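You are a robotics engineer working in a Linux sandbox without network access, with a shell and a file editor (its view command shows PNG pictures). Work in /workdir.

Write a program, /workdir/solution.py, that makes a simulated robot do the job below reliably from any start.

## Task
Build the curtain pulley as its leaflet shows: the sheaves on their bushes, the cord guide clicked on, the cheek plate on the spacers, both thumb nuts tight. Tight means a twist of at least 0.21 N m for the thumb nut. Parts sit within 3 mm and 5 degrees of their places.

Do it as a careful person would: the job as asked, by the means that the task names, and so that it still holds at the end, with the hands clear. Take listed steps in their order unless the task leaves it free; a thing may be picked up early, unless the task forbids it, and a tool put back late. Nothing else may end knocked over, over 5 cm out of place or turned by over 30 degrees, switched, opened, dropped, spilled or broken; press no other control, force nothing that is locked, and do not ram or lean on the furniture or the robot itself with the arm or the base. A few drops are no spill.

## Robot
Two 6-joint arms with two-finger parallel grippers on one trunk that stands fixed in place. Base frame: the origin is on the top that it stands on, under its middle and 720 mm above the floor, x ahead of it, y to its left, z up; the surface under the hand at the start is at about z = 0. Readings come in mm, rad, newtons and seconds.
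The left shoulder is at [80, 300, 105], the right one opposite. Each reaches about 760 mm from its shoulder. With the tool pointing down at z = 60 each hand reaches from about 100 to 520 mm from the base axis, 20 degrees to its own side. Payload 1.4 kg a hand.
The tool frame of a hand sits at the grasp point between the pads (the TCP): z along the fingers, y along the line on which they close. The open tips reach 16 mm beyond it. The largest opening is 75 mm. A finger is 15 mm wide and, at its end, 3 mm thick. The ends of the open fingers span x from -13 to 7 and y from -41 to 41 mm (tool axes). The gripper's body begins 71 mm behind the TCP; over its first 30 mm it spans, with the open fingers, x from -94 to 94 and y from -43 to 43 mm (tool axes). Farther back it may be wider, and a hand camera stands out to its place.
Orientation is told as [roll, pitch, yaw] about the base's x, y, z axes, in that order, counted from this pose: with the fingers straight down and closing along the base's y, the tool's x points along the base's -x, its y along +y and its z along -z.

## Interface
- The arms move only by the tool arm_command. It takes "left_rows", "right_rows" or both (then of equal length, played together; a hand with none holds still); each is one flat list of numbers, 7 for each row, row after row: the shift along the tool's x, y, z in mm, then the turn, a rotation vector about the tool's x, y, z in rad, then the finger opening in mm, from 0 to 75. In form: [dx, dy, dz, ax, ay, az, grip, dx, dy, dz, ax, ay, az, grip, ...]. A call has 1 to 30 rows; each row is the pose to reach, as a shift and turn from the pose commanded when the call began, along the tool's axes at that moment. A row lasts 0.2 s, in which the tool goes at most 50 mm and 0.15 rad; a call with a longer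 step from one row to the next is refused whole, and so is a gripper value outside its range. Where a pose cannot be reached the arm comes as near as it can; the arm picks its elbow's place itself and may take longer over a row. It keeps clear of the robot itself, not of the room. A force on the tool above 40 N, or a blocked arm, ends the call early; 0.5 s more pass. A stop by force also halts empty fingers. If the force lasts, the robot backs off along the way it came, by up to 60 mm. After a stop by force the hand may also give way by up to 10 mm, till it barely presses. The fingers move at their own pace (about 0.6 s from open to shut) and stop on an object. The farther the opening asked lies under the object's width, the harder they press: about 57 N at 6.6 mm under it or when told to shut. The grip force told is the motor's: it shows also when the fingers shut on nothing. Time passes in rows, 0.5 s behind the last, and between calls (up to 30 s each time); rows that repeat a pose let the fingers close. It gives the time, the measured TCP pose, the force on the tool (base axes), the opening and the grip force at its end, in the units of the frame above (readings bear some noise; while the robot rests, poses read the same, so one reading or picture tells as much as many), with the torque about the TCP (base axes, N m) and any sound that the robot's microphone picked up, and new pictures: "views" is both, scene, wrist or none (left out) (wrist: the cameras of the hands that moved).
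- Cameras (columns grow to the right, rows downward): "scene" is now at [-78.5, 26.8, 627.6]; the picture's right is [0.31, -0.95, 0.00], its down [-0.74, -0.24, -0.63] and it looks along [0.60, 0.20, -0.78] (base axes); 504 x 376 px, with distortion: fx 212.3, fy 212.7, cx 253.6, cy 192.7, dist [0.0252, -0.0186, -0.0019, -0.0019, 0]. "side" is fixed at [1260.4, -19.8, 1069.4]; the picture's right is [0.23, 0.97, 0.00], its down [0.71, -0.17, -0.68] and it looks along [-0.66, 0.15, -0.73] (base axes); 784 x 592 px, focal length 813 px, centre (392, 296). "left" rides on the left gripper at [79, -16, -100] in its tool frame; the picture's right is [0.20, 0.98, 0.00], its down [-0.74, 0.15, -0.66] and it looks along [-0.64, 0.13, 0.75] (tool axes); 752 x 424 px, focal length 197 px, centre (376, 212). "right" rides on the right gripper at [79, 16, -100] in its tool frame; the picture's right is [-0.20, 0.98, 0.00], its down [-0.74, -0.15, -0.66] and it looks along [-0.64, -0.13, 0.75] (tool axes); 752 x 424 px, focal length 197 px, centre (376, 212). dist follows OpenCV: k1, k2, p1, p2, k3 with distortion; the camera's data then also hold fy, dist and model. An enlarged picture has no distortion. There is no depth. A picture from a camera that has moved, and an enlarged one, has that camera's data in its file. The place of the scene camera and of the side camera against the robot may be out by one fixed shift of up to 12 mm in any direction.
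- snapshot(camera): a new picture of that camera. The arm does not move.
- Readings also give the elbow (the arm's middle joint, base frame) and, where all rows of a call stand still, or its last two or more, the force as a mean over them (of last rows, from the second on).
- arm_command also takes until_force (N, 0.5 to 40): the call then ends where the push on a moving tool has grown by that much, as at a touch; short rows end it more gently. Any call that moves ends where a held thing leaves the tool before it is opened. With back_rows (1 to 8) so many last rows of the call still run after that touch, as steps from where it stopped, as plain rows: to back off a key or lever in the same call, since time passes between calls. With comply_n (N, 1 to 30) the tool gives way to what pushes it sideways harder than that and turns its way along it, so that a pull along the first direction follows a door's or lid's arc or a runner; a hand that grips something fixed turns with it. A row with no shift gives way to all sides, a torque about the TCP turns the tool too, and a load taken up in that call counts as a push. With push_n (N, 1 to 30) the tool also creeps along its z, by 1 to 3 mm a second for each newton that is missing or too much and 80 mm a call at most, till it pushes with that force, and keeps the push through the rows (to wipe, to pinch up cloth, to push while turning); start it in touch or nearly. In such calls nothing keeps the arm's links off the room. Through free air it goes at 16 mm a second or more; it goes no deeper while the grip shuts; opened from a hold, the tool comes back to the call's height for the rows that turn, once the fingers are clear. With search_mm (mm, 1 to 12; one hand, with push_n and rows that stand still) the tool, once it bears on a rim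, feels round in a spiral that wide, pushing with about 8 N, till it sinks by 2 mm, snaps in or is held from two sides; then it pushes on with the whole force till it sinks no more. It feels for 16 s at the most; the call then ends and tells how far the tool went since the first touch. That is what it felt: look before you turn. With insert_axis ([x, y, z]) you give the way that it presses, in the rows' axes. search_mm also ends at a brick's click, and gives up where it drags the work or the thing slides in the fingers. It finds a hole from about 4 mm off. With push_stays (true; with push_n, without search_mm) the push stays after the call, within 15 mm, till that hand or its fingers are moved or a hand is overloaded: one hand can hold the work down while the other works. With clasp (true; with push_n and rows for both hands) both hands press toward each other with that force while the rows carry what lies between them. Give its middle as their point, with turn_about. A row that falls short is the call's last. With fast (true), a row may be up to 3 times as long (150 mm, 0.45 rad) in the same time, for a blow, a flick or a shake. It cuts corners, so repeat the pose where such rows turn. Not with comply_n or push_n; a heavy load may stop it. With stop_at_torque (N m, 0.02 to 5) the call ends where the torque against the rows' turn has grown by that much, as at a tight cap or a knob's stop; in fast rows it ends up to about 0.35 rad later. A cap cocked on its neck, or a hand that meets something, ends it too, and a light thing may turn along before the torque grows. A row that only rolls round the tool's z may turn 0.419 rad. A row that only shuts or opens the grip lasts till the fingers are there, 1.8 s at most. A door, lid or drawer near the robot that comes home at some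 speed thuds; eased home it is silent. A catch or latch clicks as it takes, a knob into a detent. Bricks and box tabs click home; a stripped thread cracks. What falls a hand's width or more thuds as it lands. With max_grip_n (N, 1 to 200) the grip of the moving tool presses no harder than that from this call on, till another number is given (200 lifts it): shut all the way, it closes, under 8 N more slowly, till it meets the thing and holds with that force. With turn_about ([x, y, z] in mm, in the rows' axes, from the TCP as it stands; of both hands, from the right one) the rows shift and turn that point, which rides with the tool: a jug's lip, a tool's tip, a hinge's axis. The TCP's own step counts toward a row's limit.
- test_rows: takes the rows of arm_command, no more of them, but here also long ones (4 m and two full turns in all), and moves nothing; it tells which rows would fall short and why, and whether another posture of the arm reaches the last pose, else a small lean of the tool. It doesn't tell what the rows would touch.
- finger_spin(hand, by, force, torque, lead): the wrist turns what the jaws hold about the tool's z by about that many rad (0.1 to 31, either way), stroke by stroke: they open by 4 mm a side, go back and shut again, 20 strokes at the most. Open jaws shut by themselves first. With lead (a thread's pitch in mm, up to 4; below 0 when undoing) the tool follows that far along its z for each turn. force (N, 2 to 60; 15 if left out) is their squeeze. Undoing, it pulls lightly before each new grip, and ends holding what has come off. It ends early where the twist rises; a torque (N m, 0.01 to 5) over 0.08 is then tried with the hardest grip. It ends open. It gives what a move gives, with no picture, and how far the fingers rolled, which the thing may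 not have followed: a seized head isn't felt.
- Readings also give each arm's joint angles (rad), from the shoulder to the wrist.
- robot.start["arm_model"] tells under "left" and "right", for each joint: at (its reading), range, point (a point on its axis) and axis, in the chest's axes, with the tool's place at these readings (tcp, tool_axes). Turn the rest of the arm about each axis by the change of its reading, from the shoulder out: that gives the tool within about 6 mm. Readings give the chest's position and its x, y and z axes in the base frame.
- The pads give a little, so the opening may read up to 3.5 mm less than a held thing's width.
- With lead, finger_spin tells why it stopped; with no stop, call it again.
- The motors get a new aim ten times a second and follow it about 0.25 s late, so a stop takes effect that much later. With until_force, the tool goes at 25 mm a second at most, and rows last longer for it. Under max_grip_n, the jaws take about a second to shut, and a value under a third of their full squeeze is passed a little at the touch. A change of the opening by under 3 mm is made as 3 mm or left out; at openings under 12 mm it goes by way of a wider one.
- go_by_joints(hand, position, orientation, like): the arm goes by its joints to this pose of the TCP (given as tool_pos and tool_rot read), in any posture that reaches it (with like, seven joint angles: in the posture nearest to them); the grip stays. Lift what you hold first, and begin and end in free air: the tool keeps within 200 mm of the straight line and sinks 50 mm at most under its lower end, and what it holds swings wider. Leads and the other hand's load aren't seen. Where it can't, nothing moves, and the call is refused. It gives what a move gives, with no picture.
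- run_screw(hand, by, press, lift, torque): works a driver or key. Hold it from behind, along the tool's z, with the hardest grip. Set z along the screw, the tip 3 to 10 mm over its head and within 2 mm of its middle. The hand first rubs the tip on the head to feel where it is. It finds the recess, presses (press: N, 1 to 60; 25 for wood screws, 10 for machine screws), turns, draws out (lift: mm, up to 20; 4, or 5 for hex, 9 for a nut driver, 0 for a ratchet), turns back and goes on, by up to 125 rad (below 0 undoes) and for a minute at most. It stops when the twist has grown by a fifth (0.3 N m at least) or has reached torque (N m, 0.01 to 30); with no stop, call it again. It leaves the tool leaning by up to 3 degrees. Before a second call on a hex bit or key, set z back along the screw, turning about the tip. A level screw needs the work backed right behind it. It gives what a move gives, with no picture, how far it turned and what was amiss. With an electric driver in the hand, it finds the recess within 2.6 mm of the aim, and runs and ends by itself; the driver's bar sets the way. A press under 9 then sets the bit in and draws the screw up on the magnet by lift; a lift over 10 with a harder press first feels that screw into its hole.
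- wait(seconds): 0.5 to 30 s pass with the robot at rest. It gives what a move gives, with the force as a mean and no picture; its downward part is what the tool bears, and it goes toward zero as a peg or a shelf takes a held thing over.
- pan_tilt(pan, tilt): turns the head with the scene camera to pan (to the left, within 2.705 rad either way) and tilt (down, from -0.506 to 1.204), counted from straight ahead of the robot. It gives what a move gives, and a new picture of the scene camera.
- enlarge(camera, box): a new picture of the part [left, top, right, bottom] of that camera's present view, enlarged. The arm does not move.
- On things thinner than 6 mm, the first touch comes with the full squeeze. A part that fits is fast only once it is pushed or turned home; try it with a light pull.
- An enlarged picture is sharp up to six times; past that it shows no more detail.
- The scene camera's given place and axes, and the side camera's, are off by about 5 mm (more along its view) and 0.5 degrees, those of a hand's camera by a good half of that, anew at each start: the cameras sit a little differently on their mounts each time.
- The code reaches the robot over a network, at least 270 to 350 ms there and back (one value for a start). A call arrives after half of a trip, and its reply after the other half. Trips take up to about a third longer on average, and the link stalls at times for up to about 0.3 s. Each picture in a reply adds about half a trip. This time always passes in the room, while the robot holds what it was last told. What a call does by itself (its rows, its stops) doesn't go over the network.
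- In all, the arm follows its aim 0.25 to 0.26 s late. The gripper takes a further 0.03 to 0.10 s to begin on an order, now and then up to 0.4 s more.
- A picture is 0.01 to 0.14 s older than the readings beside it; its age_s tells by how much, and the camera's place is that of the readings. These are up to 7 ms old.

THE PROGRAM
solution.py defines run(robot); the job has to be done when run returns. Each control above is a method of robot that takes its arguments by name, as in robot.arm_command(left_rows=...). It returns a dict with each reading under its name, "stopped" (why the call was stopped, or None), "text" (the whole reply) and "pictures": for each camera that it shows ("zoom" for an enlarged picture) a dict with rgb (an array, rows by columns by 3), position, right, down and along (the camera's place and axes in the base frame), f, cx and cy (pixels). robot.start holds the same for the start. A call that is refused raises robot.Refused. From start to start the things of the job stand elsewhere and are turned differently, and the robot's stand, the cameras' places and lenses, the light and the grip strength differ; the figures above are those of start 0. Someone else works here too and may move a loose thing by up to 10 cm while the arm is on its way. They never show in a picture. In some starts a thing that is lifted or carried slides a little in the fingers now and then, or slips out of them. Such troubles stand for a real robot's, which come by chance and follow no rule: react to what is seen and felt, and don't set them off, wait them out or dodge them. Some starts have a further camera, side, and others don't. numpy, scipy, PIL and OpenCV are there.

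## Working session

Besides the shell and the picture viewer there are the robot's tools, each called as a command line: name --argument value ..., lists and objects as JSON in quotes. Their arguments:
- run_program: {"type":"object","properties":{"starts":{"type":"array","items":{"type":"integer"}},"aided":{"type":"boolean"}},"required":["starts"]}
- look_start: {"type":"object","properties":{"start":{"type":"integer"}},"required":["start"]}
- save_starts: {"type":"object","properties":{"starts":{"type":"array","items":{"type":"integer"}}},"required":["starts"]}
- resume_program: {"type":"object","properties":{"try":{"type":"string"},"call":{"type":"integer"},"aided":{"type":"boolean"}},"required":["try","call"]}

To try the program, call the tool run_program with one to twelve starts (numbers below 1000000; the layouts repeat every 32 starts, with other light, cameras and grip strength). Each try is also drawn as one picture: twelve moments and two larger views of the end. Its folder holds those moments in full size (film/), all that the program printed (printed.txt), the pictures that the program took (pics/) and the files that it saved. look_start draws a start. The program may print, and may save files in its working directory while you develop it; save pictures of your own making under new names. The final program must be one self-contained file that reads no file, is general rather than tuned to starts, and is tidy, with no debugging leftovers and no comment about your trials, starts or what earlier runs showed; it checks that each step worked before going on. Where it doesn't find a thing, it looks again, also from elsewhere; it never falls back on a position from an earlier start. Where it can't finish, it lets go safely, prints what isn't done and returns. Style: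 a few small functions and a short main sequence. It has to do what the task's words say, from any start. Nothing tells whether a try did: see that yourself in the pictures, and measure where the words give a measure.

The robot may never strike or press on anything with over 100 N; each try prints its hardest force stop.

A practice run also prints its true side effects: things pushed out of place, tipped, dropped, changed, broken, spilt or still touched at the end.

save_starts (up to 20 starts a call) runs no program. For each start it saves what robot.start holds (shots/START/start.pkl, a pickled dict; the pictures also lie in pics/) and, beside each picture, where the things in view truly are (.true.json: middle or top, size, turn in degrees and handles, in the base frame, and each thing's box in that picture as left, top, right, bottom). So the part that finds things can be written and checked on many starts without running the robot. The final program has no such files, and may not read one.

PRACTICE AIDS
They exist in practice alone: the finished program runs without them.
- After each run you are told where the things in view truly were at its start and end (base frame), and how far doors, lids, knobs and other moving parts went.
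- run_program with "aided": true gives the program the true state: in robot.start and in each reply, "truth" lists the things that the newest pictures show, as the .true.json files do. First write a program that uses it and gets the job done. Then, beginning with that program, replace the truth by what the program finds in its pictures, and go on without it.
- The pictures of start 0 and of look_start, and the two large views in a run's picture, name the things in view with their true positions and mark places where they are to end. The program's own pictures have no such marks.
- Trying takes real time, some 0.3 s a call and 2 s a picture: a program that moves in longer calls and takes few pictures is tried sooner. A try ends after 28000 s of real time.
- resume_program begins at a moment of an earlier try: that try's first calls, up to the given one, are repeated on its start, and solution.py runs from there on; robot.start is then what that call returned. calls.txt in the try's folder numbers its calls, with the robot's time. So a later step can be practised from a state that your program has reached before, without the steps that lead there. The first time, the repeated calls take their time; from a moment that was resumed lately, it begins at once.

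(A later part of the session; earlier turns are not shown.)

```bash
cd /workdir && cat src/g_plan.py src/h_work.py
```

```text
TILTS = (0, 10, -10, 20, -20, 28, -28, 35, -35, 42, -42, 48, -48, 53, 56)
LEANS = (0, 14, -14, 26, -26, 42, -42)
HOVER = 35.0
STRETCHED = 0.8  # an elbow that is straighter than this sets the hand down poorly
# The arm's own foot, the other arm and the mast, as posts: x, y toward the arm's side, height, and the distance to keep.
POSTS = ((60, 300, 105, 56), (60, -300, 350, 50), (0, 0, 250, 45))
# hold: the part's pose in the open hand; start and end: the tool's poses.
Carry = collections.namedtuple("Carry", "cost thing arm hold start end")
NO_CARRY = Carry(np.inf, None, None, None, None, None)


def cheapest(options):
    return min(options, key=lambda option: option[0])


def backed(T, height):
    """The tool's pose drawn up by a height, and back as well where it is tilted."""
    return shifted(T, height * (EZ - T[:3, 2] * (1, 1, 0)))


def alike(kind):
    """The turns about its z that make no difference to holding or fitting a part."""
    return [yawed(a) for a in np.arange(0, 2 * np.pi - 0.01, np.pi if is_bar(kind) else np.pi / 12)]


def in_range(q, margin=0.03):
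    return np.all((q > LIMITS[:, 0] + margin) & (q < LIMITS[:, 1] - margin))


def clearance(arm, q, obstacles, gap, load=None):
    """How far the arm at q, and the load (a kind of part and its pose in the hand), stay from the top and the obstacles."""
    balls, chain = body_balls(arm.side, round(gap)), arm.chain(q)
    frames = chain[balls[:, 0].astype(int)]
    points, radii = np.einsum("nij,nj->ni", frames[:, :3, :3], balls[:, 1:4]) + frames[:, :3, 3], balls[:, 4]
    apart = np.array([norm(points - np.clip(points, (x, y * arm.side, 0), (x, y * arm.side, top))) - radii - keep
                      for x, y, top, keep in POSTS])
    apart = min(apart[0, balls[:, 0] > 2].min(), apart[1:].min())
    room = min(40, (points[:, 2] - radii + 10 * (radii < 4)).min(), max(apart / 4, apart - 30))
    if load:
        carried = apply(chain[-1] @ load[1], load[0].shape.points[::len(load[0].shape.points) // 40])
        points, radii = np.vstack([points, carried]), np.r_[radii, np.zeros(len(carried))]
        room = min(room, carried[:, 2].min())
    for shape, T in obstacles:
        local = apply(inv(T), points)
        if (norm(local) - radii).min() < shape.radius + room + arm.doubt:
            room = min(room, (shape.distance(local) - radii).min() - arm.doubt)
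    return room


def route(arm, goal, obstacles):
    """Joint angles that lead round the obstacles to a goal, with more room the farther the hand is from both ends.

    The longer the search takes, the less room it asks for.
    """
    start, widening = arm.angles(), 50
    ends = [(q, clearance(arm, q, obstacles, arm.gap, arm.load) - 1) for q in (start, goal)]

    def between(a, b, step):
        return np.linspace(a, b, int(np.abs(b - a).max() / step) + 2)[1:]

    def free(a, b):
        return all(in_range(q, -0.03) and clearance(arm, q, obstacles, arm.gap, arm.load)
                   >= min(25, *(room + widening * np.abs(q - end).max() for end, room in ends))
                   for q in RANDOM.permutation(between(a, b, 0.035)))

    def raised(q, by):
        return q - np.array([0, 0.4, 0.7, -0.3, 0, 0]) * by

    trees = [[[q]] + [[q, raised(q, by)] for by in (0.15, 0.3, 0.6) if free(q, raised(q, by))] for q in (start, goal)]
    pairs = sorted(itertools.product(*trees), key=lambda pair: len(pair[0]) + len(pair[1]))
    for attempt in range(1500):
        for out, back in pairs:
            if free(out[-1], back[-1]):
                path = out + back[::-1]
                return [q for a, b in zip(path, path[1:]) for q in between(a, b, 0.09)]
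        aim = np.clip(start + (goal - start) * RANDOM.random() + RANDOM.normal(0, 0.5, 6), *LIMITS.T)
        grown, other = trees[attempt % 2], trees[1 - attempt % 2]
        near = min(grown, key=lambda branch: norm(branch[-1] - aim))
        new, pairs = near + [near[-1] + (aim - near[-1]) * min(1, RANDOM.uniform(0.2, 0.7) / norm(aim - near[-1]))], []
        widening *= 0.998
        if free(near[-1], new[-1]):
            grown.append(new)
            pairs = [(new, min(other, key=lambda branch: norm(branch[-1] - new[-1])))[::-1 if attempt % 2 else 1]]
    arm.troubles.append(goal)
    raise Failure("no free way for the arm")


def tool_axes(tilt, lean=0):
    """The tool closing along y, tilted about that line with its fingers toward x, and leaning out of it (degrees)."""
    return turn(-EY * np.radians(tilt)) @ turn(EX * np.radians(lean)) @ DOWN


def holds(thing, rough):
    """The ways to hold a thing, cheapest first: a cost and its pose in the hand. Rough ones are askew or off centre."""
    kind, rest = thing.kind, thing.rest
    upright, spare = thing.upright, max(kind.size[0] / 2 - 30, 0)
    leans = LEANS if rough and upright and (is_bar(kind) or rest.width < kind.size[2]) else (0,)
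    offsets = np.linspace(-spare, spare, 5) if rough and spare else (0,)
    options = []
    for tilt, lean, offset, half_turn in itertools.product(TILTS, leans, offsets, (0,) if upright else (0, np.pi)):
        axes = turn(EZ * half_turn) @ tool_axes(tilt, lean)
        lowest, slope = (np.array([(5.2, 0, 15.4), (-7.7, 0, 14.2)]) @ axes[2]).min(), abs(axes[2, 1])
        stretch = max(abs(tilt) - 42, 0) * 0.4
        place = apply(rest.T, (offset, 0, kind.size[2] / 2)) - axes @ (-2, 0, 7 + stretch)
        place[2] = max(rest.tips + stretch, 0.5 - thing.stance[2, 3] + slope * (rest.width / 2 + 9)) - lowest
        if slope * rest.width < 8.1:
            cost = (tilt / 14) ** 2 + abs(lean) * rest.width / 72 + abs(offset) / 12
            options.append((cost, inv(pose(place, axes)) @ rest.T))
    return sorted(options, key=lambda option: option[0])


def squared(kind, hold):
    """A part's pose in the hand once the pads have turned its sides flat to them and centred it."""
    axes = hold[:3, :3].T
    side = max(axes, key=lambda axis: abs(axis[1])) if is_bar(kind) else unit(EY - axes[2] * axes[2, 1])
    flat = pose(axes=turn(np.cross(side, EY) * np.sign(side[1]))) @ hold
    return shifted(flat, -EY * middle_of(kind, flat)[1])


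def best_pose(arm, poses, obstacles, gap, above, load=None):
    """The cheapest of the tool poses that the arm can come down to from above(pose): its cost and the pose."""
    options = []
    for T in poses:
        q = arm.solve(T)
        if in_range(q) and in_range(high := arm.solve(above(T))):
            slack = min(np.min([q, high] - LIMITS[:, 0]), np.min(LIMITS[:, 1] - [q, high]))
            unlucky = sum(np.exp(-norm((q - other) / (0.3, 0.3, 0.3, 0.5, 0.5, 1.2)) ** 2) for other in arm.troubles)
            options.append((20 * max(0.2 - slack, 0) + 25 * max(STRETCHED - q[2], 0) + abs(q[5]) * 0.5 + 8 * unlucky, T, q, high))
    best = (np.inf, None)
    for cost, T, q, high in sorted(options, key=lambda option: option[0]):
        if cost < best[0]:
            room = min(clearance(arm, q, obstacles, gap), clearance(arm, high, obstacles, gap, load))
            if room > 0.5:
                best = cheapest([best, (cost + max(30 / (room + 1) - 30 / 11, 0), T)])
    return best


def plan_carry(bench, thing, goals, above, rough=False, limit=np.inf):
    """The cheapest way under a limit to carry a thing to one of some poses."""
    obstacles, width, best = bench.obstacles(thing), thing.rest.width, NO_CARRY._replace(cost=limit)
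    alikes = [thing.stance @ S @ thing.rest.T for S in (alike(thing.kind) if thing.upright else [np.eye(4)])]
    for (cost, hold), arm in itertools.product(holds(thing, rough), bench.arms):
        if cost < best.cost:
            fetch, start = best_pose(arm, alikes @ inv(hold), obstacles, min(width + 18, OPEN), lambda T: backed(T, HOVER))
            if cost + fetch < best.cost:
                held = squared(thing.kind, hold)
                bring, end = best_pose(arm, goals @ inv(held), obstacles, width + 8, above, (thing.kind, held))
                best = cheapest([best, Carry(cost + fetch + bring, thing, arm, hold, start, end)])
    return best if best.arm else NO_CARRY


def plan_seating(bench, thing, seat):
    """The cheapest way to carry a thing straight to its seat."""
    goals = [bench.frame @ pose(seat.place) @ S for S in alike(seat.kind)]
    return plan_carry(bench, thing, goals, lambda T: shifted(T, EZ * (max(seat.entry + 14, 64) - seat.place[2])), limit=40)


def foot_near(place):
    return np.array([60, np.copysign(300, place[1]), 0])


def free_spots(bench, thing, toward):
    """Places on the top with room for a thing and a hand, in easy reach of the arms nearest to it and to a goal."""
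    grid = np.array([(x, y, 0) for x in range(140, 560, 20) for y in range(-460, 461, 20)], float)
    room = np.min([shape.distance(apply(inv(T), grid + EZ * z)) for z in (3, 7, 19)
                   for shape, T in bench.obstacles(thing)], 0) - thing.kind.size[0] / 2
    cost = np.maximum(70 - room, 0) / 10 + 100 * (room < 18) + norm(grid - thing.T[:3, 3]) / 400
    for place in (thing.T[:3, 3], toward):
        cost += np.maximum(np.abs(norm(grid - foot_near(place)) - 330) - 60, 0) / 15
    spots = []
    for place in grid[np.argsort(cost)]:
        if len(spots) < 8 and all(norm(place - spot) > 65 for spot in spots):
            spots.append(place)
    return spots


def landings(kind, rest, spot, askew):
    """The poses in which a part may be let go at a spot, to end in a rest; with askew, also leaning ones.

    A round part is laid on its side only with its top toward an arm, from where it can be stood up.
    """
    leans = [(EX * 0.52 if is_bar(kind) else EY * 0.35) * k for k in ((0, 1, -1) if askew else (0,))]
    turns = (0,) if rest is kind.rests[0] else (0, np.pi)
    leaning = [pose(axes=turn(lean)) @ rest.T @ yawed(a) for lean in leans for a in turns]
    grounded = [shifted(T, -EZ * apply(T, kind.shape.points)[:, 2].min()) for T in leaning]
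    poses = [yawed(a, spot) @ T for T in grounded for a in np.arange(0, 2 * np.pi, np.pi / 12)]
    return [T for T in poses if is_bar(kind) or abs(rest.T[2, 2]) > 0.99 or T[:3, 2] @ unit(foot_near(spot) - spot) > -0.1]


def plan_staging(bench, thing, seat):
    """The cheapest way to set a thing down where it lies better for its seat: both carries' cost, the first, and its rest."""
    kind, best = thing.kind, (np.inf, NO_CARRY, None)
    upright, lying, inverted = [(0, False), (0, True)], [(0, True), (1, False)], [(1, True)]
    for number, askew in (upright, lying, inverted)[round(1 - thing.rest.T[2, 2])]:
        rest = kind.rests[number]
        for spot in free_spots(bench, thing, apply(bench.frame, seat.place)):
            goals = landings(kind, rest, spot, askew)
            first = plan_carry(bench, thing, goals, lambda T: backed(T, HOVER), True, min(best[0], 65))
            if first.arm:
                moved = Thing(kind, rest, first.end @ squared(kind, first.hold))
                then = copy.copy(bench)
                then.loose = [moved if other is thing else other for other in bench.loose]
                best = cheapest([best, (first.cost + min(plan_seating(then, moved, seat).cost, 50), first, rest)])
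        if best[1].arm:
            break
    return best


def plan_fetch(bench, things, seat):
    """The next carry toward a seat for one of some things, and the rest that it leaves it in; None if it goes all the way."""
    carry = cheapest(plan_seating(bench, thing, seat) for thing in things)
    if carry.cost > 9:
        cost, first, rest = cheapest(plan_staging(bench, thing, seat) for thing in things)
        if cost + 5 < 1.5 * carry.cost:
            return first, rest
    return carry, None


def swung(bench, end):
    """The bench as it will be once one end of the leaflet is pushed back."""
    then, pivot = copy.copy(bench), pose((-120 * end, 96, 0))
    leaflet = bench.fixtures[LEAFLET] @ pivot @ yawed(0.18 * end) @ inv(pivot)
    then.fixtures = {**bench.fixtures, LEAFLET: leaflet, BEHIND: leaflet}
    return then


def plan_nudge(bench, end):
    """The arm and the poses from and to which its shut fingers push one end of the leaflet back, low on its face."""
    leaflet, options = bench.fixtures[LEAFLET], []
    tips, stroke = apply(leaflet, (150 * end, 0, 25)), leaflet[:3, 1] * 63
    poses = [pose(tips, turn(EZ * a) @ tool_axes(tilt)) @ pose((0, 0, -15)) for tilt in TILTS for a in np.arange(0, 6.2, 0.2)]
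    others = [(shape, T) for shape, T in bench.obstacles() if shape is not LEAFLET]
    for arm in bench.arms:
        clear = [T for T in poses if clearance(arm, arm.solve(T), bench.obstacles(), 0) > 7]
        options.append((*best_pose(arm, clear, others, 0, lambda T: shifted(T, stroke)), arm))
    _, start, arm = cheapest(options)
    if start is None:
        raise Failure("no hand can push the leaflet back")
    return arm, start, shifted(start, stroke)


PARKED = np.array([1.9, 0.15, 0.8, 1.45, 0, 0])
TOP = np.array([(x, y, 10) for x in range(-20, 861, 20) for y in range(-640, 641, 20) if np.hypot(x - 60, abs(y) - 300) < 780])


class Bench:
    """The arms and all that is known of the things round them."""

    def __init__(self, robot):
        self.robot, self.arms = robot, [Arm(robot, name) for name in ("right", "left")]
        self.frame, self.fixtures, self.made_way = None, {MAST: np.eye(4)}, False
        self.loose, self.seated, self.misses = [], [], []

    def parts(self, *without):
        return ([(thing.kind.shape, thing.T) for thing in self.loose if thing not in without]
                + [(seat.kind.shape, self.frame @ pose(seat.place)) for seat in self.seated])

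    def obstacles(self, *without):
        return list(self.fixtures.items()) + [(FRAME, self.frame)] * (self.frame is not None) + self.parts(*without)

    def missing(self):
        """The kind of each part that is still needed and not known to lie anywhere."""
        kinds = [seat.kind for seat in STEPS if seat not in self.seated]
        for thing in self.loose:
            if thing.kind in kinds:
                kinds.remove(thing.kind)
        return kinds

    def go(self, arm, q, *without):
        stopped = arm.follow(route(arm, q, self.obstacles(*without)))
        if stopped:
            raise Failure(f"the {arm.name} arm was stopped: {stopped}")

    def park(self, *arms):
        for arm in arms:
            goal = PARKED * (arm.side, 1, 1, 1, 1, 1)
            if np.abs(arm.angles() - goal).max() > 0.15:
                self.go(arm, goal)

    def travel(self, arm, T, *without):
        self.park(*[other for other in self.arms if other is not arm])
        self.go(arm, arm.solve(T), *without)


def scene_view(bench, pan, places, times):
    lens = View(bench.robot.pan_tilt(pan=pan, tilt=1.0)["pictures"]["scene"])
    return panorama(bench.robot, "scene", lens, places, times)


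def rise(bench):
    """Find the leaflet, and lift both hands away from it and over its height."""
    for pan in (0, -0.4, 0.4):
        leaflet = find_leaflet(scene_view(bench, pan, TOP[:1], 1), [link for arm in bench.arms for link in arm.body()])
        if leaflet is not None:
            break
    else:
        raise Failure("the leaflet is not to be seen")
    bench.fixtures[LEAFLET] = leaflet
    for arm in bench.arms:
        path = [arm.angles()]
        while len(path) < 15 and clearance(arm, path[-1], bench.obstacles(), OPEN) < 35:
            steps = [path[-1] + 0.03 * np.r_[unit(np.array(way)), 0, 0, 0] for way in itertools.product((-1, 0, 1), repeat=3)]
            path.append(max(steps, key=lambda q: clearance(arm, q, bench.obstacles(), OPEN)))
        arm.follow(path)
        bench.go(arm, np.r_[path[-1][0], PARKED[1:]])
    bench.fixtures[BEHIND] = leaflet


def take_in(bench, view, others, farthest=np.inf):
    """Add the missing parts that a view shows to the loose ones, the clearest first."""
    masks, others = colour_masks(view), others + [(shape, T) for shape, T in bench.obstacles() if shape is not REST]
    found = [fit for kind in {kind.name: kind for kind in bench.missing()}.values()
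             for fit in find_parts(view, masks, kind, bench.frame, others)
             if norm(fit[0].middle - view.camera[:3, 3]) < farthest]
    for thing, _ in sorted(found, key=lambda fit: -fit[1]):
        apart = all(shape.distance(apply(inv(T), [thing.middle]))[0] > 4 for shape, T in bench.parts())
        if apart and thing.kind in bench.missing() and sum(norm(thing.middle - miss) < 8 for miss in bench.misses) < 2:
            bench.loose.append(thing)
            if thing.stance[2, 3] == BATTENS:
                bench.fixtures[REST] = levelled(thing.stance)


def place_leaflet(bench, view, others):
    """Find the leaflet anew in a wide view, and measure its pose in a close one."""
    T = find_leaflet(scene_view(bench, 0, TOP[:1], 1), others)
    T, _ = refine([view], LEAFLET, bench.fixtures[LEAFLET] if T is None else T, UPRIGHT, others, 20)
    bench.fixtures[LEAFLET] = bench.fixtures[BEHIND] = levelled(T)


def survey(bench):
    """Find the frame and the loose parts with the scene camera. Returns which places of the top it showed."""
    built = functools.reduce(lambda shape, seat: shape.joined(seat.kind.shape, seat.place), bench.seated, FRAME)
    for pan in (0, 0.4, -0.4):
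        view = scene_view(bench, pan, TOP, 5)
        frame = find_frame(view, built, bench.frame)
        if frame is not None:
            break
    else:
        raise Failure("the frame is not to be seen")
    view.camera = shifted(view.camera, -EZ * frame[2, 3])
    if bench.frame is not None and norm(frame[:2, 3] - bench.frame[:2, 3]) > 10:
        for arm in bench.arms:
            arm.errors, arm.doubt = np.zeros(18), DOUBT
    bench.frame, bodies = levelled(frame), [link for arm in bench.arms for link in arm.body()]
    place_leaflet(bench, view, bodies)
    known, bench.loose = bench.loose, []
    hiding = bodies + [(shape, T) for shape, T in bench.obstacles() if shape is not REST]
    take_in(bench, view, bodies)
    for thing in known:
        if thing.kind in bench.missing() and not shows(view, np.array([thing.middle]), hiding)[0]:
            bench.loose.append(thing)
    return shows(view, TOP, hiding)


def lookouts(bench, arm, count):
    """Poses of a hand, high over the top and in free air, each with its joint angles and its camera's view."""
    found, obstacles = [], bench.obstacles()
    for _ in range(count):
        q = RANDOM.uniform((-1.3, -0.4, 0.9, 0.3, -0.5, -2), (1.3, 1.3, 2.2, 1.45, 0.5, 2))
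        T, lens = arm.chain(q)[-1], copy.copy(arm.lens)
        lens.camera = T @ arm.mount
        if 120 < T[2, 3] < 300 and T[2, 2] < -0.6 and clearance(arm, q, obstacles, OPEN) > 35:
            found.append((q, T, lens))
    return found


def explore(bench, shown):
    """Look for missing parts with the hands' cameras, first near a missed one and out of the scene camera's sight."""
    wanted = np.where(shown, 0.1, 1.0) * np.exp(-(norm(TOP - bench.frame[:3, 3]) / 480) ** 6)
    for place in bench.misses[-1:]:
        wanted *= 1 + 20 * (norm(TOP - place) < 130)
    for shape, T in bench.obstacles():
        wanted *= shape.distance(apply(inv(T), TOP)) > 5
    options = []
    for arm in bench.arms:
        for _, T, lens in lookouts(bench, arm, 600):
            near = shows(lens, TOP, [(hand_shape(OPEN), T)] + bench.obstacles()) & (norm(TOP - lens.camera[:3, 3]) < 430)
            options.append((arm, T, near))
    for _ in range(10):
        if not bench.missing():
            break
        arm, T, near = max(options, key=lambda option: wanted @ option[2])
        arm.grip(OPEN)
        bench.travel(arm, T)
        arm.lens.camera = arm.tool() @ arm.mount
        take_in(bench, panorama(bench.robot, arm.name, arm.lens, TOP[near], 2.5), [arm.hand()], 500)
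        wanted[near] *= 0.05


def frame_viewpoints(bench, arm, count):
    """Tool poses, far apart and in a short round, from which the hand's camera sees most of the frame."""
    options = [(q, T) for q, T, lens in lookouts(bench, arm, 12000)
               if np.all(np.abs(lens.project(bench.frame[:3, 3]) - lens.centre + (0, 45)) < (70, 45))
               and norm(lens.camera[:3, 3] - bench.frame[:3, 3]) < 380]
    if len(options) < count:
        raise Failure(f"the {arm.name} hand finds no place to look at the frame from")
    chosen = [min(options, key=lambda option: norm(option[1][:3, 3] - bench.frame[:3, 3]))]
    while len(chosen) < count:
        chosen.append(max(options, key=lambda option: min(norm((option[0] - q) * (2, 1, 1, 1, 1, 0.5)) for q, _ in chosen)))
    return [T for _, T in chosen[:1] + sorted(chosen[1:], key=lambda option: option[0][5])]


def fit_errors(arm, sightings):
    """The arm's errors that best explain where the tool truly was at some joint angles."""
    spread = np.repeat([0.04, 0.04, 12, 0.015, 0.7, 0.004], 3)

    def misfit(x):
        gaps = [inv(T) @ arm.chain(q, x * spread)[-1] for q, T in sightings]
        return np.concatenate([np.r_[D[:3, 3] / 0.5, turn_of(D) / 0.002] for D in gaps] + [x])

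    return least_squares(misfit, arm.errors / spread, loss="soft_l1", f_scale=2).x * spread


def tune(bench, arm):
    """Learn where the camera sits from a look at the fingers, and the arm's errors from looks at the frame."""
    arm.grip(OPEN)
    looks, mounts, sightings = [], [], []
    for T in frame_viewpoints(bench, arm, 6):
        bench.travel(arm, T)
        shape, tool = arm.hand()
        if len(mounts) < 2:
            view = arm.look(apply(tool, (0, 0, -5)), 58)
            seen, score = best_fit(view, shape, [tool], 12, [5, 5, 5, 0.003, 0.003, 0.003], level=False)
            mounts.append((score, inv(seen) @ view.camera))
            arm.mount = max(mounts, key=lambda mount: mount[0])[1]
        looks.append((arm.angles(), arm.look(bench.frame[:3, 3], 135)))
        sightings = []
        for q, view in looks:
            tool = arm.chain(q)[-1]
            view.camera = tool @ arm.mount
            others = [(shape, tool)] + bench.parts()
            F, score = refine([view], FRAME, bench.frame, LOOSE, others, 6)
            if score < 0.8:
                guesses = [bench.frame @ pose(axes=turn(v)) for v in RANDOM.normal(0, 0.04, (40, 3))]
                F, score = best_fit(view, FRAME, guesses, 70, LOOSE, others, level=False, reach=8, keep=6)
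            if score > 0.75:
                sightings.append((q, bench.frame @ inv(F) @ tool))
        arm.errors = fit_errors(arm, sightings)
    if sum(norm(arm.chain(q)[-1][:3, 3] - T[:3, 3]) < 3 for q, T in sightings) < 4:
        arm.errors = np.zeros(18)
        raise Failure(f"the {arm.name} hand's camera did not make out the frame")
    arm.doubt = 0
```

```bash
cd /workdir && cat src/i_hands.py src/w_main.py
```

```text
def look_at(arm, kind, T, margin):
    return arm.look(middle_of(kind, T), kind.size[0] * 0.4 + margin + 6)


def close_on(arm, kind, rest, T):
    """Grip a part that is seen at T."""
    if not -6 < arm.grip(0) - rest.width < 12:
        raise Failure(f"the {kind.name} is not in the hand")
    arm.load = (kind, squared(kind, inv(arm.tool()) @ T))


def see_thing(bench, arm, thing, guess):
    """Measure the pose of a loose thing from close by. None if it is not as expected, but is seen round about."""
    kind, middle = thing.kind, middle_of(thing.kind, guess)
    spread = [4, 4, 4, 0.008, 0.008, 0.1 if kind.period or not thing.upright else 0.001]
    angles = (0,) if thing.upright or is_bar(kind) else (0, 0.2, -0.2, 0.4, -0.4)
    guesses = [G for a in angles for G in variants(kind, yawed(a, middle) @ shifted(guess, -middle))]
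    view, others = look_at(arm, kind, guess, 14), [arm.hand()] + bench.obstacles(thing)
    T, _ = best_fit(view, kind.shape, guesses, 14, spread, others, level=False)
    T, score = polish(view, kind.shape, [T], spread, others)
    if score > 0.62:
        return T
    bench.loose.remove(thing)
    bench.misses.append(thing.middle)
    take_in(bench, arm.look(middle, 120), [arm.hand()], 300)
    if kind in bench.missing():
        raise Failure(f"the {kind.name} is not where it was")
    return None


def pick(bench, carry):
    """Look at a thing from close by, grip it and lift it. False if it lies too differently for that carry."""
    thing, arm, kind, guess = carry.thing, carry.arm, carry.thing.kind, carry.start @ carry.hold
    arm.grip(thing.rest.width + 18)
    bench.travel(arm, backed(carry.start, HOVER))
    T = see_thing(bench, arm, thing, guess)
    if T is None:
        return False
    target = T @ yawed(0 if is_bar(kind) else heading(inv(T) @ guess)) @ inv(carry.hold)
    if norm(turn_of(inv(carry.start) @ target)) > 0.2 or norm(target[:3, 3] - carry.start[:3, 3]) > 35:
        bench.loose[bench.loose.index(thing)] = Thing(kind, thing.rest, T, thing.stance[2, 3])
        return False
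    for height, within in ((22, 1.5), (8, None), (0, 1.0)):
        arm.move(backed(target, height), within)
    if norm(arm.tool()[:3, 3] - target[:3, 3]) > 6:
        raise Failure(f"the hand does not come to rest at the {kind.name}")
    close_on(arm, kind, thing.rest, T)
    bench.loose.remove(thing)
    arm.move(backed(target, HOVER), 8)
    return True


def see_load(bench, arm):
    """Measure how the part sits in the hand. Returns the view."""
    (kind, hold), (fingers, tool) = arm.load, arm.hand()
    view, others = look_at(arm, kind, tool @ hold, 12), [(fingers, tool)] + bench.obstacles()
    spread = [3, 0.7, 3, 0.01, 0.05, 0.01] if kind is not NUT else [3, 0.7, 3, 0.03, 0.05, 0.05]
    T, _ = refine([view], kind.shape, tool @ hold, spread, others, 2.5, tool[:3, :3])
    T, score = polish(view, kind.shape, [tool @ hold, T], spread, others, tool[:3, :3])
    if score < 0.72:
        guesses = [G for a in np.arange(-0.6, 0.61, 0.1) for G in variants(kind, tool @ pose(axes=turn(EY * a)) @ hold)]
        slid, _ = best_fit(view, kind.shape, guesses, 12, spread, others, False, keep=5, axes=tool[:3, :3])
        slid, other = polish(view, kind.shape, [slid], spread, others, tool[:3, :3])
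        T, score = (slid, other) if other > score + 0.05 else (T, score)
    if score < 0.55 or arm.value("finger_gap") < 10:
        raise Failure(f"the {kind.name} is not seen in the hand")
    arm.load = (kind, inv(tool) @ T)
    return view


def see_seat(bench, arm, seat, views, others):
    """Measure the pose of a seat from where the hand is."""
    views, others = [arm.look(apply(bench.frame, seat.place), 90)] + views, [arm.hand()] + bench.parts() + others
    spread = [4, 4, 4, 0.02, 0.02, 0.02]
    frame, score = refine(views, FRAME, bench.frame, spread, others, 3)
    if score < 0.7:
        guesses = [bench.frame @ yawed(a) for a in np.linspace(-0.2, 0.2, 15)]
        frame, _ = best_fit(views[0], FRAME, guesses, 25, LOOSE, others, False, 4, 5)
        frame, score = refine(views, FRAME, frame, spread, others, 2)
    if score < 0.6:
        raise Failure("the frame is not where it was")
    if norm(frame[:2, 3] - bench.frame[:2, 3]) > 6 or abs(heading(inv(bench.frame) @ frame)) > 0.04:
        bench.frame = levelled(frame)
    return frame @ pose(seat.place)


def sight(bench, arm, seat):
    """The pose that the held part is to have in its seat, and how far above that it is."""
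    view = see_load(bench, arm)
    held = arm.tool() @ arm.load[1]
    place = see_seat(bench, arm, seat, [view], [(seat.kind.shape, held)])
    local = inv(place) @ held
    angle = np.round(heading(local) / np.pi) * np.pi if is_bar(seat.kind) else heading(local)
    return place @ yawed(angle), local[2, 3]


def swayed(arm, goal, height, side=0.0, tilt=0.0, lane=0.0):
    """The tool's pose that holds the part over its goal: shifted and tilted toward one finger, and shifted across that."""
    toward = unit(arm.tool()[:3, 1] * (1, 1, 0))
    across = np.cross(EZ, toward)
    return pose(apply(goal, EZ * height) + toward * side + across * lane, turn(across * tilt) @ goal[:3, :3]) @ inv(arm.load[1])


def line_up(bench, arm, seat, rim):
    """Bring the held part just over its pins. Returns the pose that it is to have in its seat."""
    goal, height = sight(bench, arm, seat)
    for above in (10, 3, 3)[bool(height < rim + 12):]:
        arm.move(swayed(arm, goal, rim + above), 1.0)
        goal, height = sight(bench, arm, seat)
        if above == 3 and norm((inv(goal) @ arm.tool() @ arm.load[1])[:2, 3]) < 1:
            break
    return goal


def enter(bench, arm, seat):
    """Start the held part on its pins: straight, or else tilted and slid to and fro over them till its bore catches."""
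    rim = seat.entry - seat.place[2]
    sweep = [(3, 1), (0, 1), (-3, 1), (-6, 1), (-4, 0), (-3, -1), (0, -1), (3, -1), (6, -1), (4, 0)]
    for lanes in ((0, 2, -2), (1, -1, 3, -3), (0, -2, 2)):
        goal = line_up(bench, arm, seat, rim)
        for lane in (None,) * (seat.kind.shape is not SHEAVE) + lanes:
            if lane is None:
                arm.push(*[swayed(arm, goal, rim + z) for z in (2, -2, -5)], force=(0, 0, 2), pace=0.05)
            else:
                path = [swayed(arm, goal, rim - 1, side, 0.13 * tilt, lane) for side, tilt in sweep]
                arm.push(swayed(arm, goal, rim + 2, 3, 0.13, lane), *path, swayed(arm, goal, rim - 3),
                         force=[0] + [3] * (len(path) + 1), pace=0.4)
            goal, height = sight(bench, arm, seat)
            if height < rim - 3:
                return goal, height
        arm.push(swayed(arm, goal, rim + 6))
    raise Failure(f"the {seat.kind.name} did not go on")


def has_clicked(bench):
    return any(sound in arm.heard for arm in bench.arms for sound in ("snap", "click"))


def is_down(bench, seat, height, slack):
    """Whether a part at a height over its seat is as far down as pushing gets it. The guide has to have clicked."""
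    return height < slack + THREAD * (seat.kind is NUT) and (has_clicked(bench) or seat.kind is not GUIDE)


def turn_over(bench, arm):
    """Lift the guide off its pegs and lay it on its side, so that it is next stood on its other face."""
    arm.push(arm.tool(), pace=0.2)
    arm.move(shifted(arm.tool(), EZ * 45), pace=0.2)
    arm.load = (GUIDE, arm.load[1] @ pose(EZ * GUIDE.size[2], turn(EX * np.pi)))
    put_aside(bench, arm, GUIDE.rests[1:])


def work_down(bench, arm, seat, goal, height):
    """Slide the held part down its pins; where it sticks, rock it under a growing push. Returns whether it stays on.

    The guide looks the same either way up but clicks only one way: if the hardest push brings no click, it is taken off.
    """
    depth, hold, forces = THREAD * (seat.kind is NUT), arm.load[1], [0, 2, 5, 8, 11, 14, 17, 21, 25, 29, 33]
    rocking = [(0, 0)] + [(0, 1), (-1, 1), (-1, 0), (0, -1), (1, -1), (1, 0)] * 2 + [(0, 0)]
    try:
        while forces:
            before, share = height, np.clip((height - depth) / 5, 0, 1)
            if forces[0]:
                arm.push(*[swayed(arm, goal, height - 3, 6 * share * side, 0.11 * share * tilt) for side, tilt in rocking],
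                         force=forces[0], pace=0.5)
            if not forces[0] or (share == 1 and seat.kind.shape is not SHEAVE):
                arm.push(arm.tool(), swayed(arm, goal, depth - 3), pace=0.12, until_force=6)
            elif forces[0] > 15:
                arm.push(arm.tool(), pace=0.3)
            goal, height = sight(bench, arm, seat)
            if is_down(bench, seat, height, 1.0) or norm(turn_of(inv(hold) @ arm.load[1])[:2]) > 0.1:
                break
            if height > before - 2 or not forces[0]:
                forces.pop(0)
    except Failure:
        let_go(arm)
        raise
    if seat.kind is GUIDE and len(forces) < 3 and height < 3 and not has_clicked(bench):
        turn_over(bench, arm)
        return False
    let_go(arm)
    return True


def let_go(arm):
    """Stop pushing, open the fingers and draw back."""
    arm.push(arm.tool(), pace=0.2)
    arm.grip(arm.value("finger_gap") + 10)
    arm.load = None
    tool = arm.tool()
    arm.push(tool @ pose((0, 0, -18)), backed(tool, HOVER), pace=0.3)


def see_seated(bench, arm, seat):
    """The pose of a seat, and that of the part on its pins or None, as seen from the open hand."""
    kind, T = seat.kind, bench.frame @ pose(seat.place)
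    view = look_at(arm, kind, T, 20)
    place = see_seat(bench, arm, seat, [], [(kind.shape, T)])
    heights = np.arange(0, seat.entry - seat.place[2] + 1, 3)
    others = [arm.hand(), (FRAME, place @ inv(pose(seat.place)))] + bench.parts()
    spread = [1, 1, 3, 0.03, 0.03, 0.1 if kind is NUT else 0.005]
    fits = [best_fit(view, kind.shape, variants(kind, place @ pose(EZ * z)), 2.5, spread, others, False, 1.5, 1) for z in heights]
    T, _ = max(fits, key=lambda fit: fit[1] - norm((inv(place) @ fit[0])[:2, 3]) / 25)
    T, score = polish(view, kind.shape, [T], spread, others)
    return place, T if score > 0.6 and norm((inv(place) @ T)[:2, 3]) < 5 else None


def come_over(bench, seat, height):
    """Bring an open hand over a part that is at a height on its pins. Returns the carry by which it would hold it."""
    rest = seat.kind.rests[0]
    carry = plan_seating(bench, Thing(seat.kind, rest, bench.frame @ pose(seat.place), seat.place[2] + height), seat)
    if carry.arm is None:
        raise Failure(f"there is no room to take the {seat.kind.name} on its pins")
    carry.arm.grip(rest.width + 14)
    bench.travel(carry.arm, backed(carry.start, HOVER + 10))
    return carry


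def settle(bench, arm, seat):
    """See that a part is down on its pins; if it is not, take it again and work it down. False if it is not there."""
    place, T = see_seated(bench, arm, seat)
    for _ in range(4):
        if T is None:
            return False
        local = inv(place) @ T
        if is_down(bench, seat, local[2, 3], 1.8) and local[2, 2] > np.cos(0.07):
            return True
        carry = come_over(bench, seat, local[2, 3])
        arm = carry.arm
        place, T = see_seated(bench, arm, seat)
        if T is not None:
            level = pose(T[:3, 3], (carry.start @ carry.hold)[:3, :3])
            T = T @ yawed(0 if is_bar(seat.kind) else heading(inv(T) @ level))
            for height, within in ((22, 1.5), (0, 1.0)):
                arm.move(backed(level @ inv(carry.hold), height), within, pace=0.4)
            close_on(arm, seat.kind, seat.kind.rests[0], T)
            if not work_down(bench, arm, seat, *sight(bench, arm, seat)):
                return False
            place, T = see_seated(bench, arm, seat)
    raise Failure(f"the {seat.kind.name} does not go down")


def set_down(bench, arm, end, rest):
    """Set the held part down on the top, where the tool at end holds it, to lie in a rest."""
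    kind, hold = arm.load
    bench.travel(arm, backed(end, HOVER))
    with contextlib.suppress(Failure):
        see_load(bench, arm)
    low = shifted(end, -EZ * apply(end @ arm.load[1], kind.shape.points)[:, 2].min())
    for height in (8, 0):
        arm.move(backed(low, height), 1.5, pace=0.3)
    if arm.tool()[2, 3] > low[2, 3] + 8:
        raise Failure(f"the {kind.name} does not get down to the top")
    let_go(arm)
    bench.loose.append(Thing(kind, rest, end @ hold))


def put_aside(bench, arm, rests=None):
    """Set the held part down wherever there is room, in the first of some rests that the hand can give it."""
    (kind, hold), near = arm.load, np.array([300, 150 * arm.side, 0])
    for rest in rests or kind.rests:
        spots = free_spots(bench, Thing(kind, rest, pose(near)), near)
        ends = [best_pose(arm, landings(kind, rest, spot, rests is not None) @ inv(hold), bench.obstacles(), rest.width + 10,
                          lambda T: backed(T, HOVER), arm.load) for spot in spots]
        _, end = cheapest((cost + k / 2, T) for k, (cost, T) in enumerate(ends))
        if end is not None:
            return set_down(bench, arm, end, rest)
    raise Failure(f"there is no room to put the {kind.name} down")


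def make_way(bench, end):
    """Slide one end of the leaflet back, by less than it may be out of place, and see how things then stand."""
    arm, start, finish = plan_nudge(bench, end)
    bench.park(*bench.arms)
    arm.grip(0)
    bench.travel(arm, backed(start, HOVER))
    arm.move(start, 3, pace=0.5)
    arm.move(finish, pace=0.15, until_force=15)
    bench.fixtures, bench.made_way = swung(bench, end).fixtures, True
    arm.move(backed(start, HOVER), pace=0.5)
    bench.park(arm)
    survey(bench)


def fetch(bench, seat):
    """Pick up a part for a seat and return the carry to it. First make room for the hand, or lay the part better, if need be."""
    for _ in range(8):
        things = [thing for thing in bench.loose if thing.kind is seat.kind]
        if not things:
            raise Failure(f"no {seat.kind.name} is to be found")
        carry, rest = plan_fetch(bench, things, seat)
        end = np.sign(apply(inv(bench.fixtures[LEAFLET]), things[0].middle)[0])
        if carry.cost > 22 and not bench.made_way and plan_fetch(swung(bench, end), things, seat)[0].cost < carry.cost - 4:
            make_way(bench, end)
        elif carry.arm is None:
            bench.misses += [thing.middle for thing in things]
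            raise Failure(f"no hand can bring the {seat.kind.name} to its seat")
        elif pick(bench, carry):
            if rest is None:
                return carry
            set_down(bench, carry.arm, carry.end, rest)
    raise Failure(f"the {seat.kind.name} never lies well enough to be brought to its seat")


def put_on(bench, seat):
    """Fetch a part and put it on its pins. Returns the arm that did it."""
    for _ in range(3):
        carry = fetch(bench, seat)
        bench.travel(carry.arm, shifted(carry.end, EZ * (max(seat.entry + 14, 64) - seat.place[2])))
        if work_down(bench, carry.arm, seat, *enter(bench, carry.arm, seat)):
            return carry.arm
    raise Failure(f"the {seat.kind.name} does not click on")


def plan_strokes(bench, seat):
    """The arm, the hold and the headings of the longest clockwise stroke that turns a nut on its stud."""
    place, obstacles, options = bench.frame @ pose(seat.place), bench.obstacles(), []
    angles = np.arange(2 * np.pi, -2 * np.pi, -0.13)
    for (cost, hold), arm in itertools.product(holds(Thing(NUT, NUT.rests[0], place, seat.place[2]), False)[:11], bench.arms):
        free = [best_pose(arm, [place @ yawed(a) @ inv(hold)], obstacles, 42, lambda T: backed(T, HOVER))[0] < 12 for a in angles]
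        for ok, run in itertools.groupby(zip(free, angles), lambda pair: pair[0]):
            stroke = [a for _, a in run][1:-1]
            if ok and len(stroke) > 4:
                options.append((cost + 100 / min(len(stroke), 25), arm, hold, stroke[max(len(stroke) - 25, 0) // 2:][:25]))
    if not options:
        raise Failure("no hand can turn the thumb nut")
    return cheapest(options)[1:]


def twist(arm, path, stride):
    """Turn the held nut along a path, by strides while it runs freely. Returns how far along it got, and the torque."""
    done, torque = 0, 0.0
    while done < len(path) - 1 and torque < TIGHT:
        ahead = path[done + 1:done + 1 + (stride if torque < 0.16 else 1)]
        arm.push(*ahead, force=3, pace=1)
        done, torque = done + len(ahead), arm.value("ft_torque")[2]
    return done, torque


def tighten(bench, seat):
    """Screw a nut down, stroke by stroke, until it is tight."""
    arm, hold, angles = plan_strokes(bench, seat)
    advance = (angles[0] - angles[-1]) / (2 * np.pi) * PITCH
    arm.grip(42)
    bench.travel(arm, backed(bench.frame @ yawed(angles[0], seat.place + EZ * THREAD) @ inv(hold), HOVER))
    for _ in range(int(THREAD / advance) + 8):
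        place, T = see_seated(bench, arm, seat)
        if T is None:
            raise Failure("the thumb nut is not seen on its stud")
        height = (inv(place) @ T)[2, 3]
        path = [place @ yawed(a, EZ * max(height - 1, 0)) @ inv(hold) for a in angles]
        arm.move(path[0], 1.5, pace=0.5)
        arm.grip(0)
        done, torque = twist(arm, path, len(path) if height - advance > 1.7 else 2)
        arm.push(arm.tool(), pace=0.5)
        arm.grip(42)
        if torque >= TIGHT and height - advance < 2.5:
            return arm.move(backed(arm.tool(), HOVER), pace=0.5)
        arm.push(*[shifted(T, EZ * 2) for T in path[done::-1]], pace=1)
    raise Failure("the thumb nut does not come tight")


def withdraw(bench):
    """Lift the hands out from among the things, the empty ones open, and park the arms."""
    for arm in bench.arms:
        if arm.load and arm.grip(0) < 10:
            arm.load = None
        if arm.tool()[2, 3] < 95:
            if not arm.load:
                arm.grip(max(arm.gap, arm.value("finger_gap") + 10))
            arm.move(backed(arm.tool(), HOVER), pace=0.4)
    bench.park(*bench.arms)


def take_stock(bench):
    """Find out afresh where everything is, and be ready with both hands empty."""
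    if LEAFLET not in bench.fixtures:
        rise(bench)
    withdraw(bench)
    shown = survey(bench)
    for arm in bench.arms:
        if arm.load:
            put_aside(bench, arm)
    for arm in bench.arms:
        if arm.doubt:
            tune(bench, arm)
    return shown


def do_step(bench, seat):
    """Seat one part. After any trouble, take stock and go on from how things then are."""
    for arm in bench.arms:
        arm.heard = ""
    for attempt in range(7):
        try:
            there = False
            if attempt or bench.frame is None:
                shown = take_stock(bench)
                there = attempt and seat.kind in bench.missing() and settle(bench, come_over(bench, seat, 10).arm, seat)
                if not there:
                    explore(bench, shown)
            if not (there or settle(bench, put_on(bench, seat), seat)):
                raise Failure(f"the {seat.kind.name} is not seen on its pins")
            if seat.kind is NUT:
                tighten(bench, seat)
            return bench.seated.append(seat)
        except Failure as trouble:
            print(f"Trouble: {trouble}.")
            for arm in bench.arms:
                arm.troubles.append(arm.angles())
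    raise Failure(f"the {seat.kind.name} could not be fitted")


def run(robot):
    bench = Bench(robot)
    try:
        for seat in STEPS:
            do_step(bench, seat)
        print("The pulley is built.")
    except (Failure, robot.Refused) as trouble:
        print(f"Stopped: {trouble}. Not done: {', '.join(seat.kind.name for seat in STEPS if seat not in bench.seated)}.")
    with contextlib.suppress(Failure, robot.Refused):
        for arm in bench.arms:
            if arm.load and arm.grip(0) > 10:
                put_aside(bench, arm)
        if bench.frame is not None:
            withdraw(bench)
```

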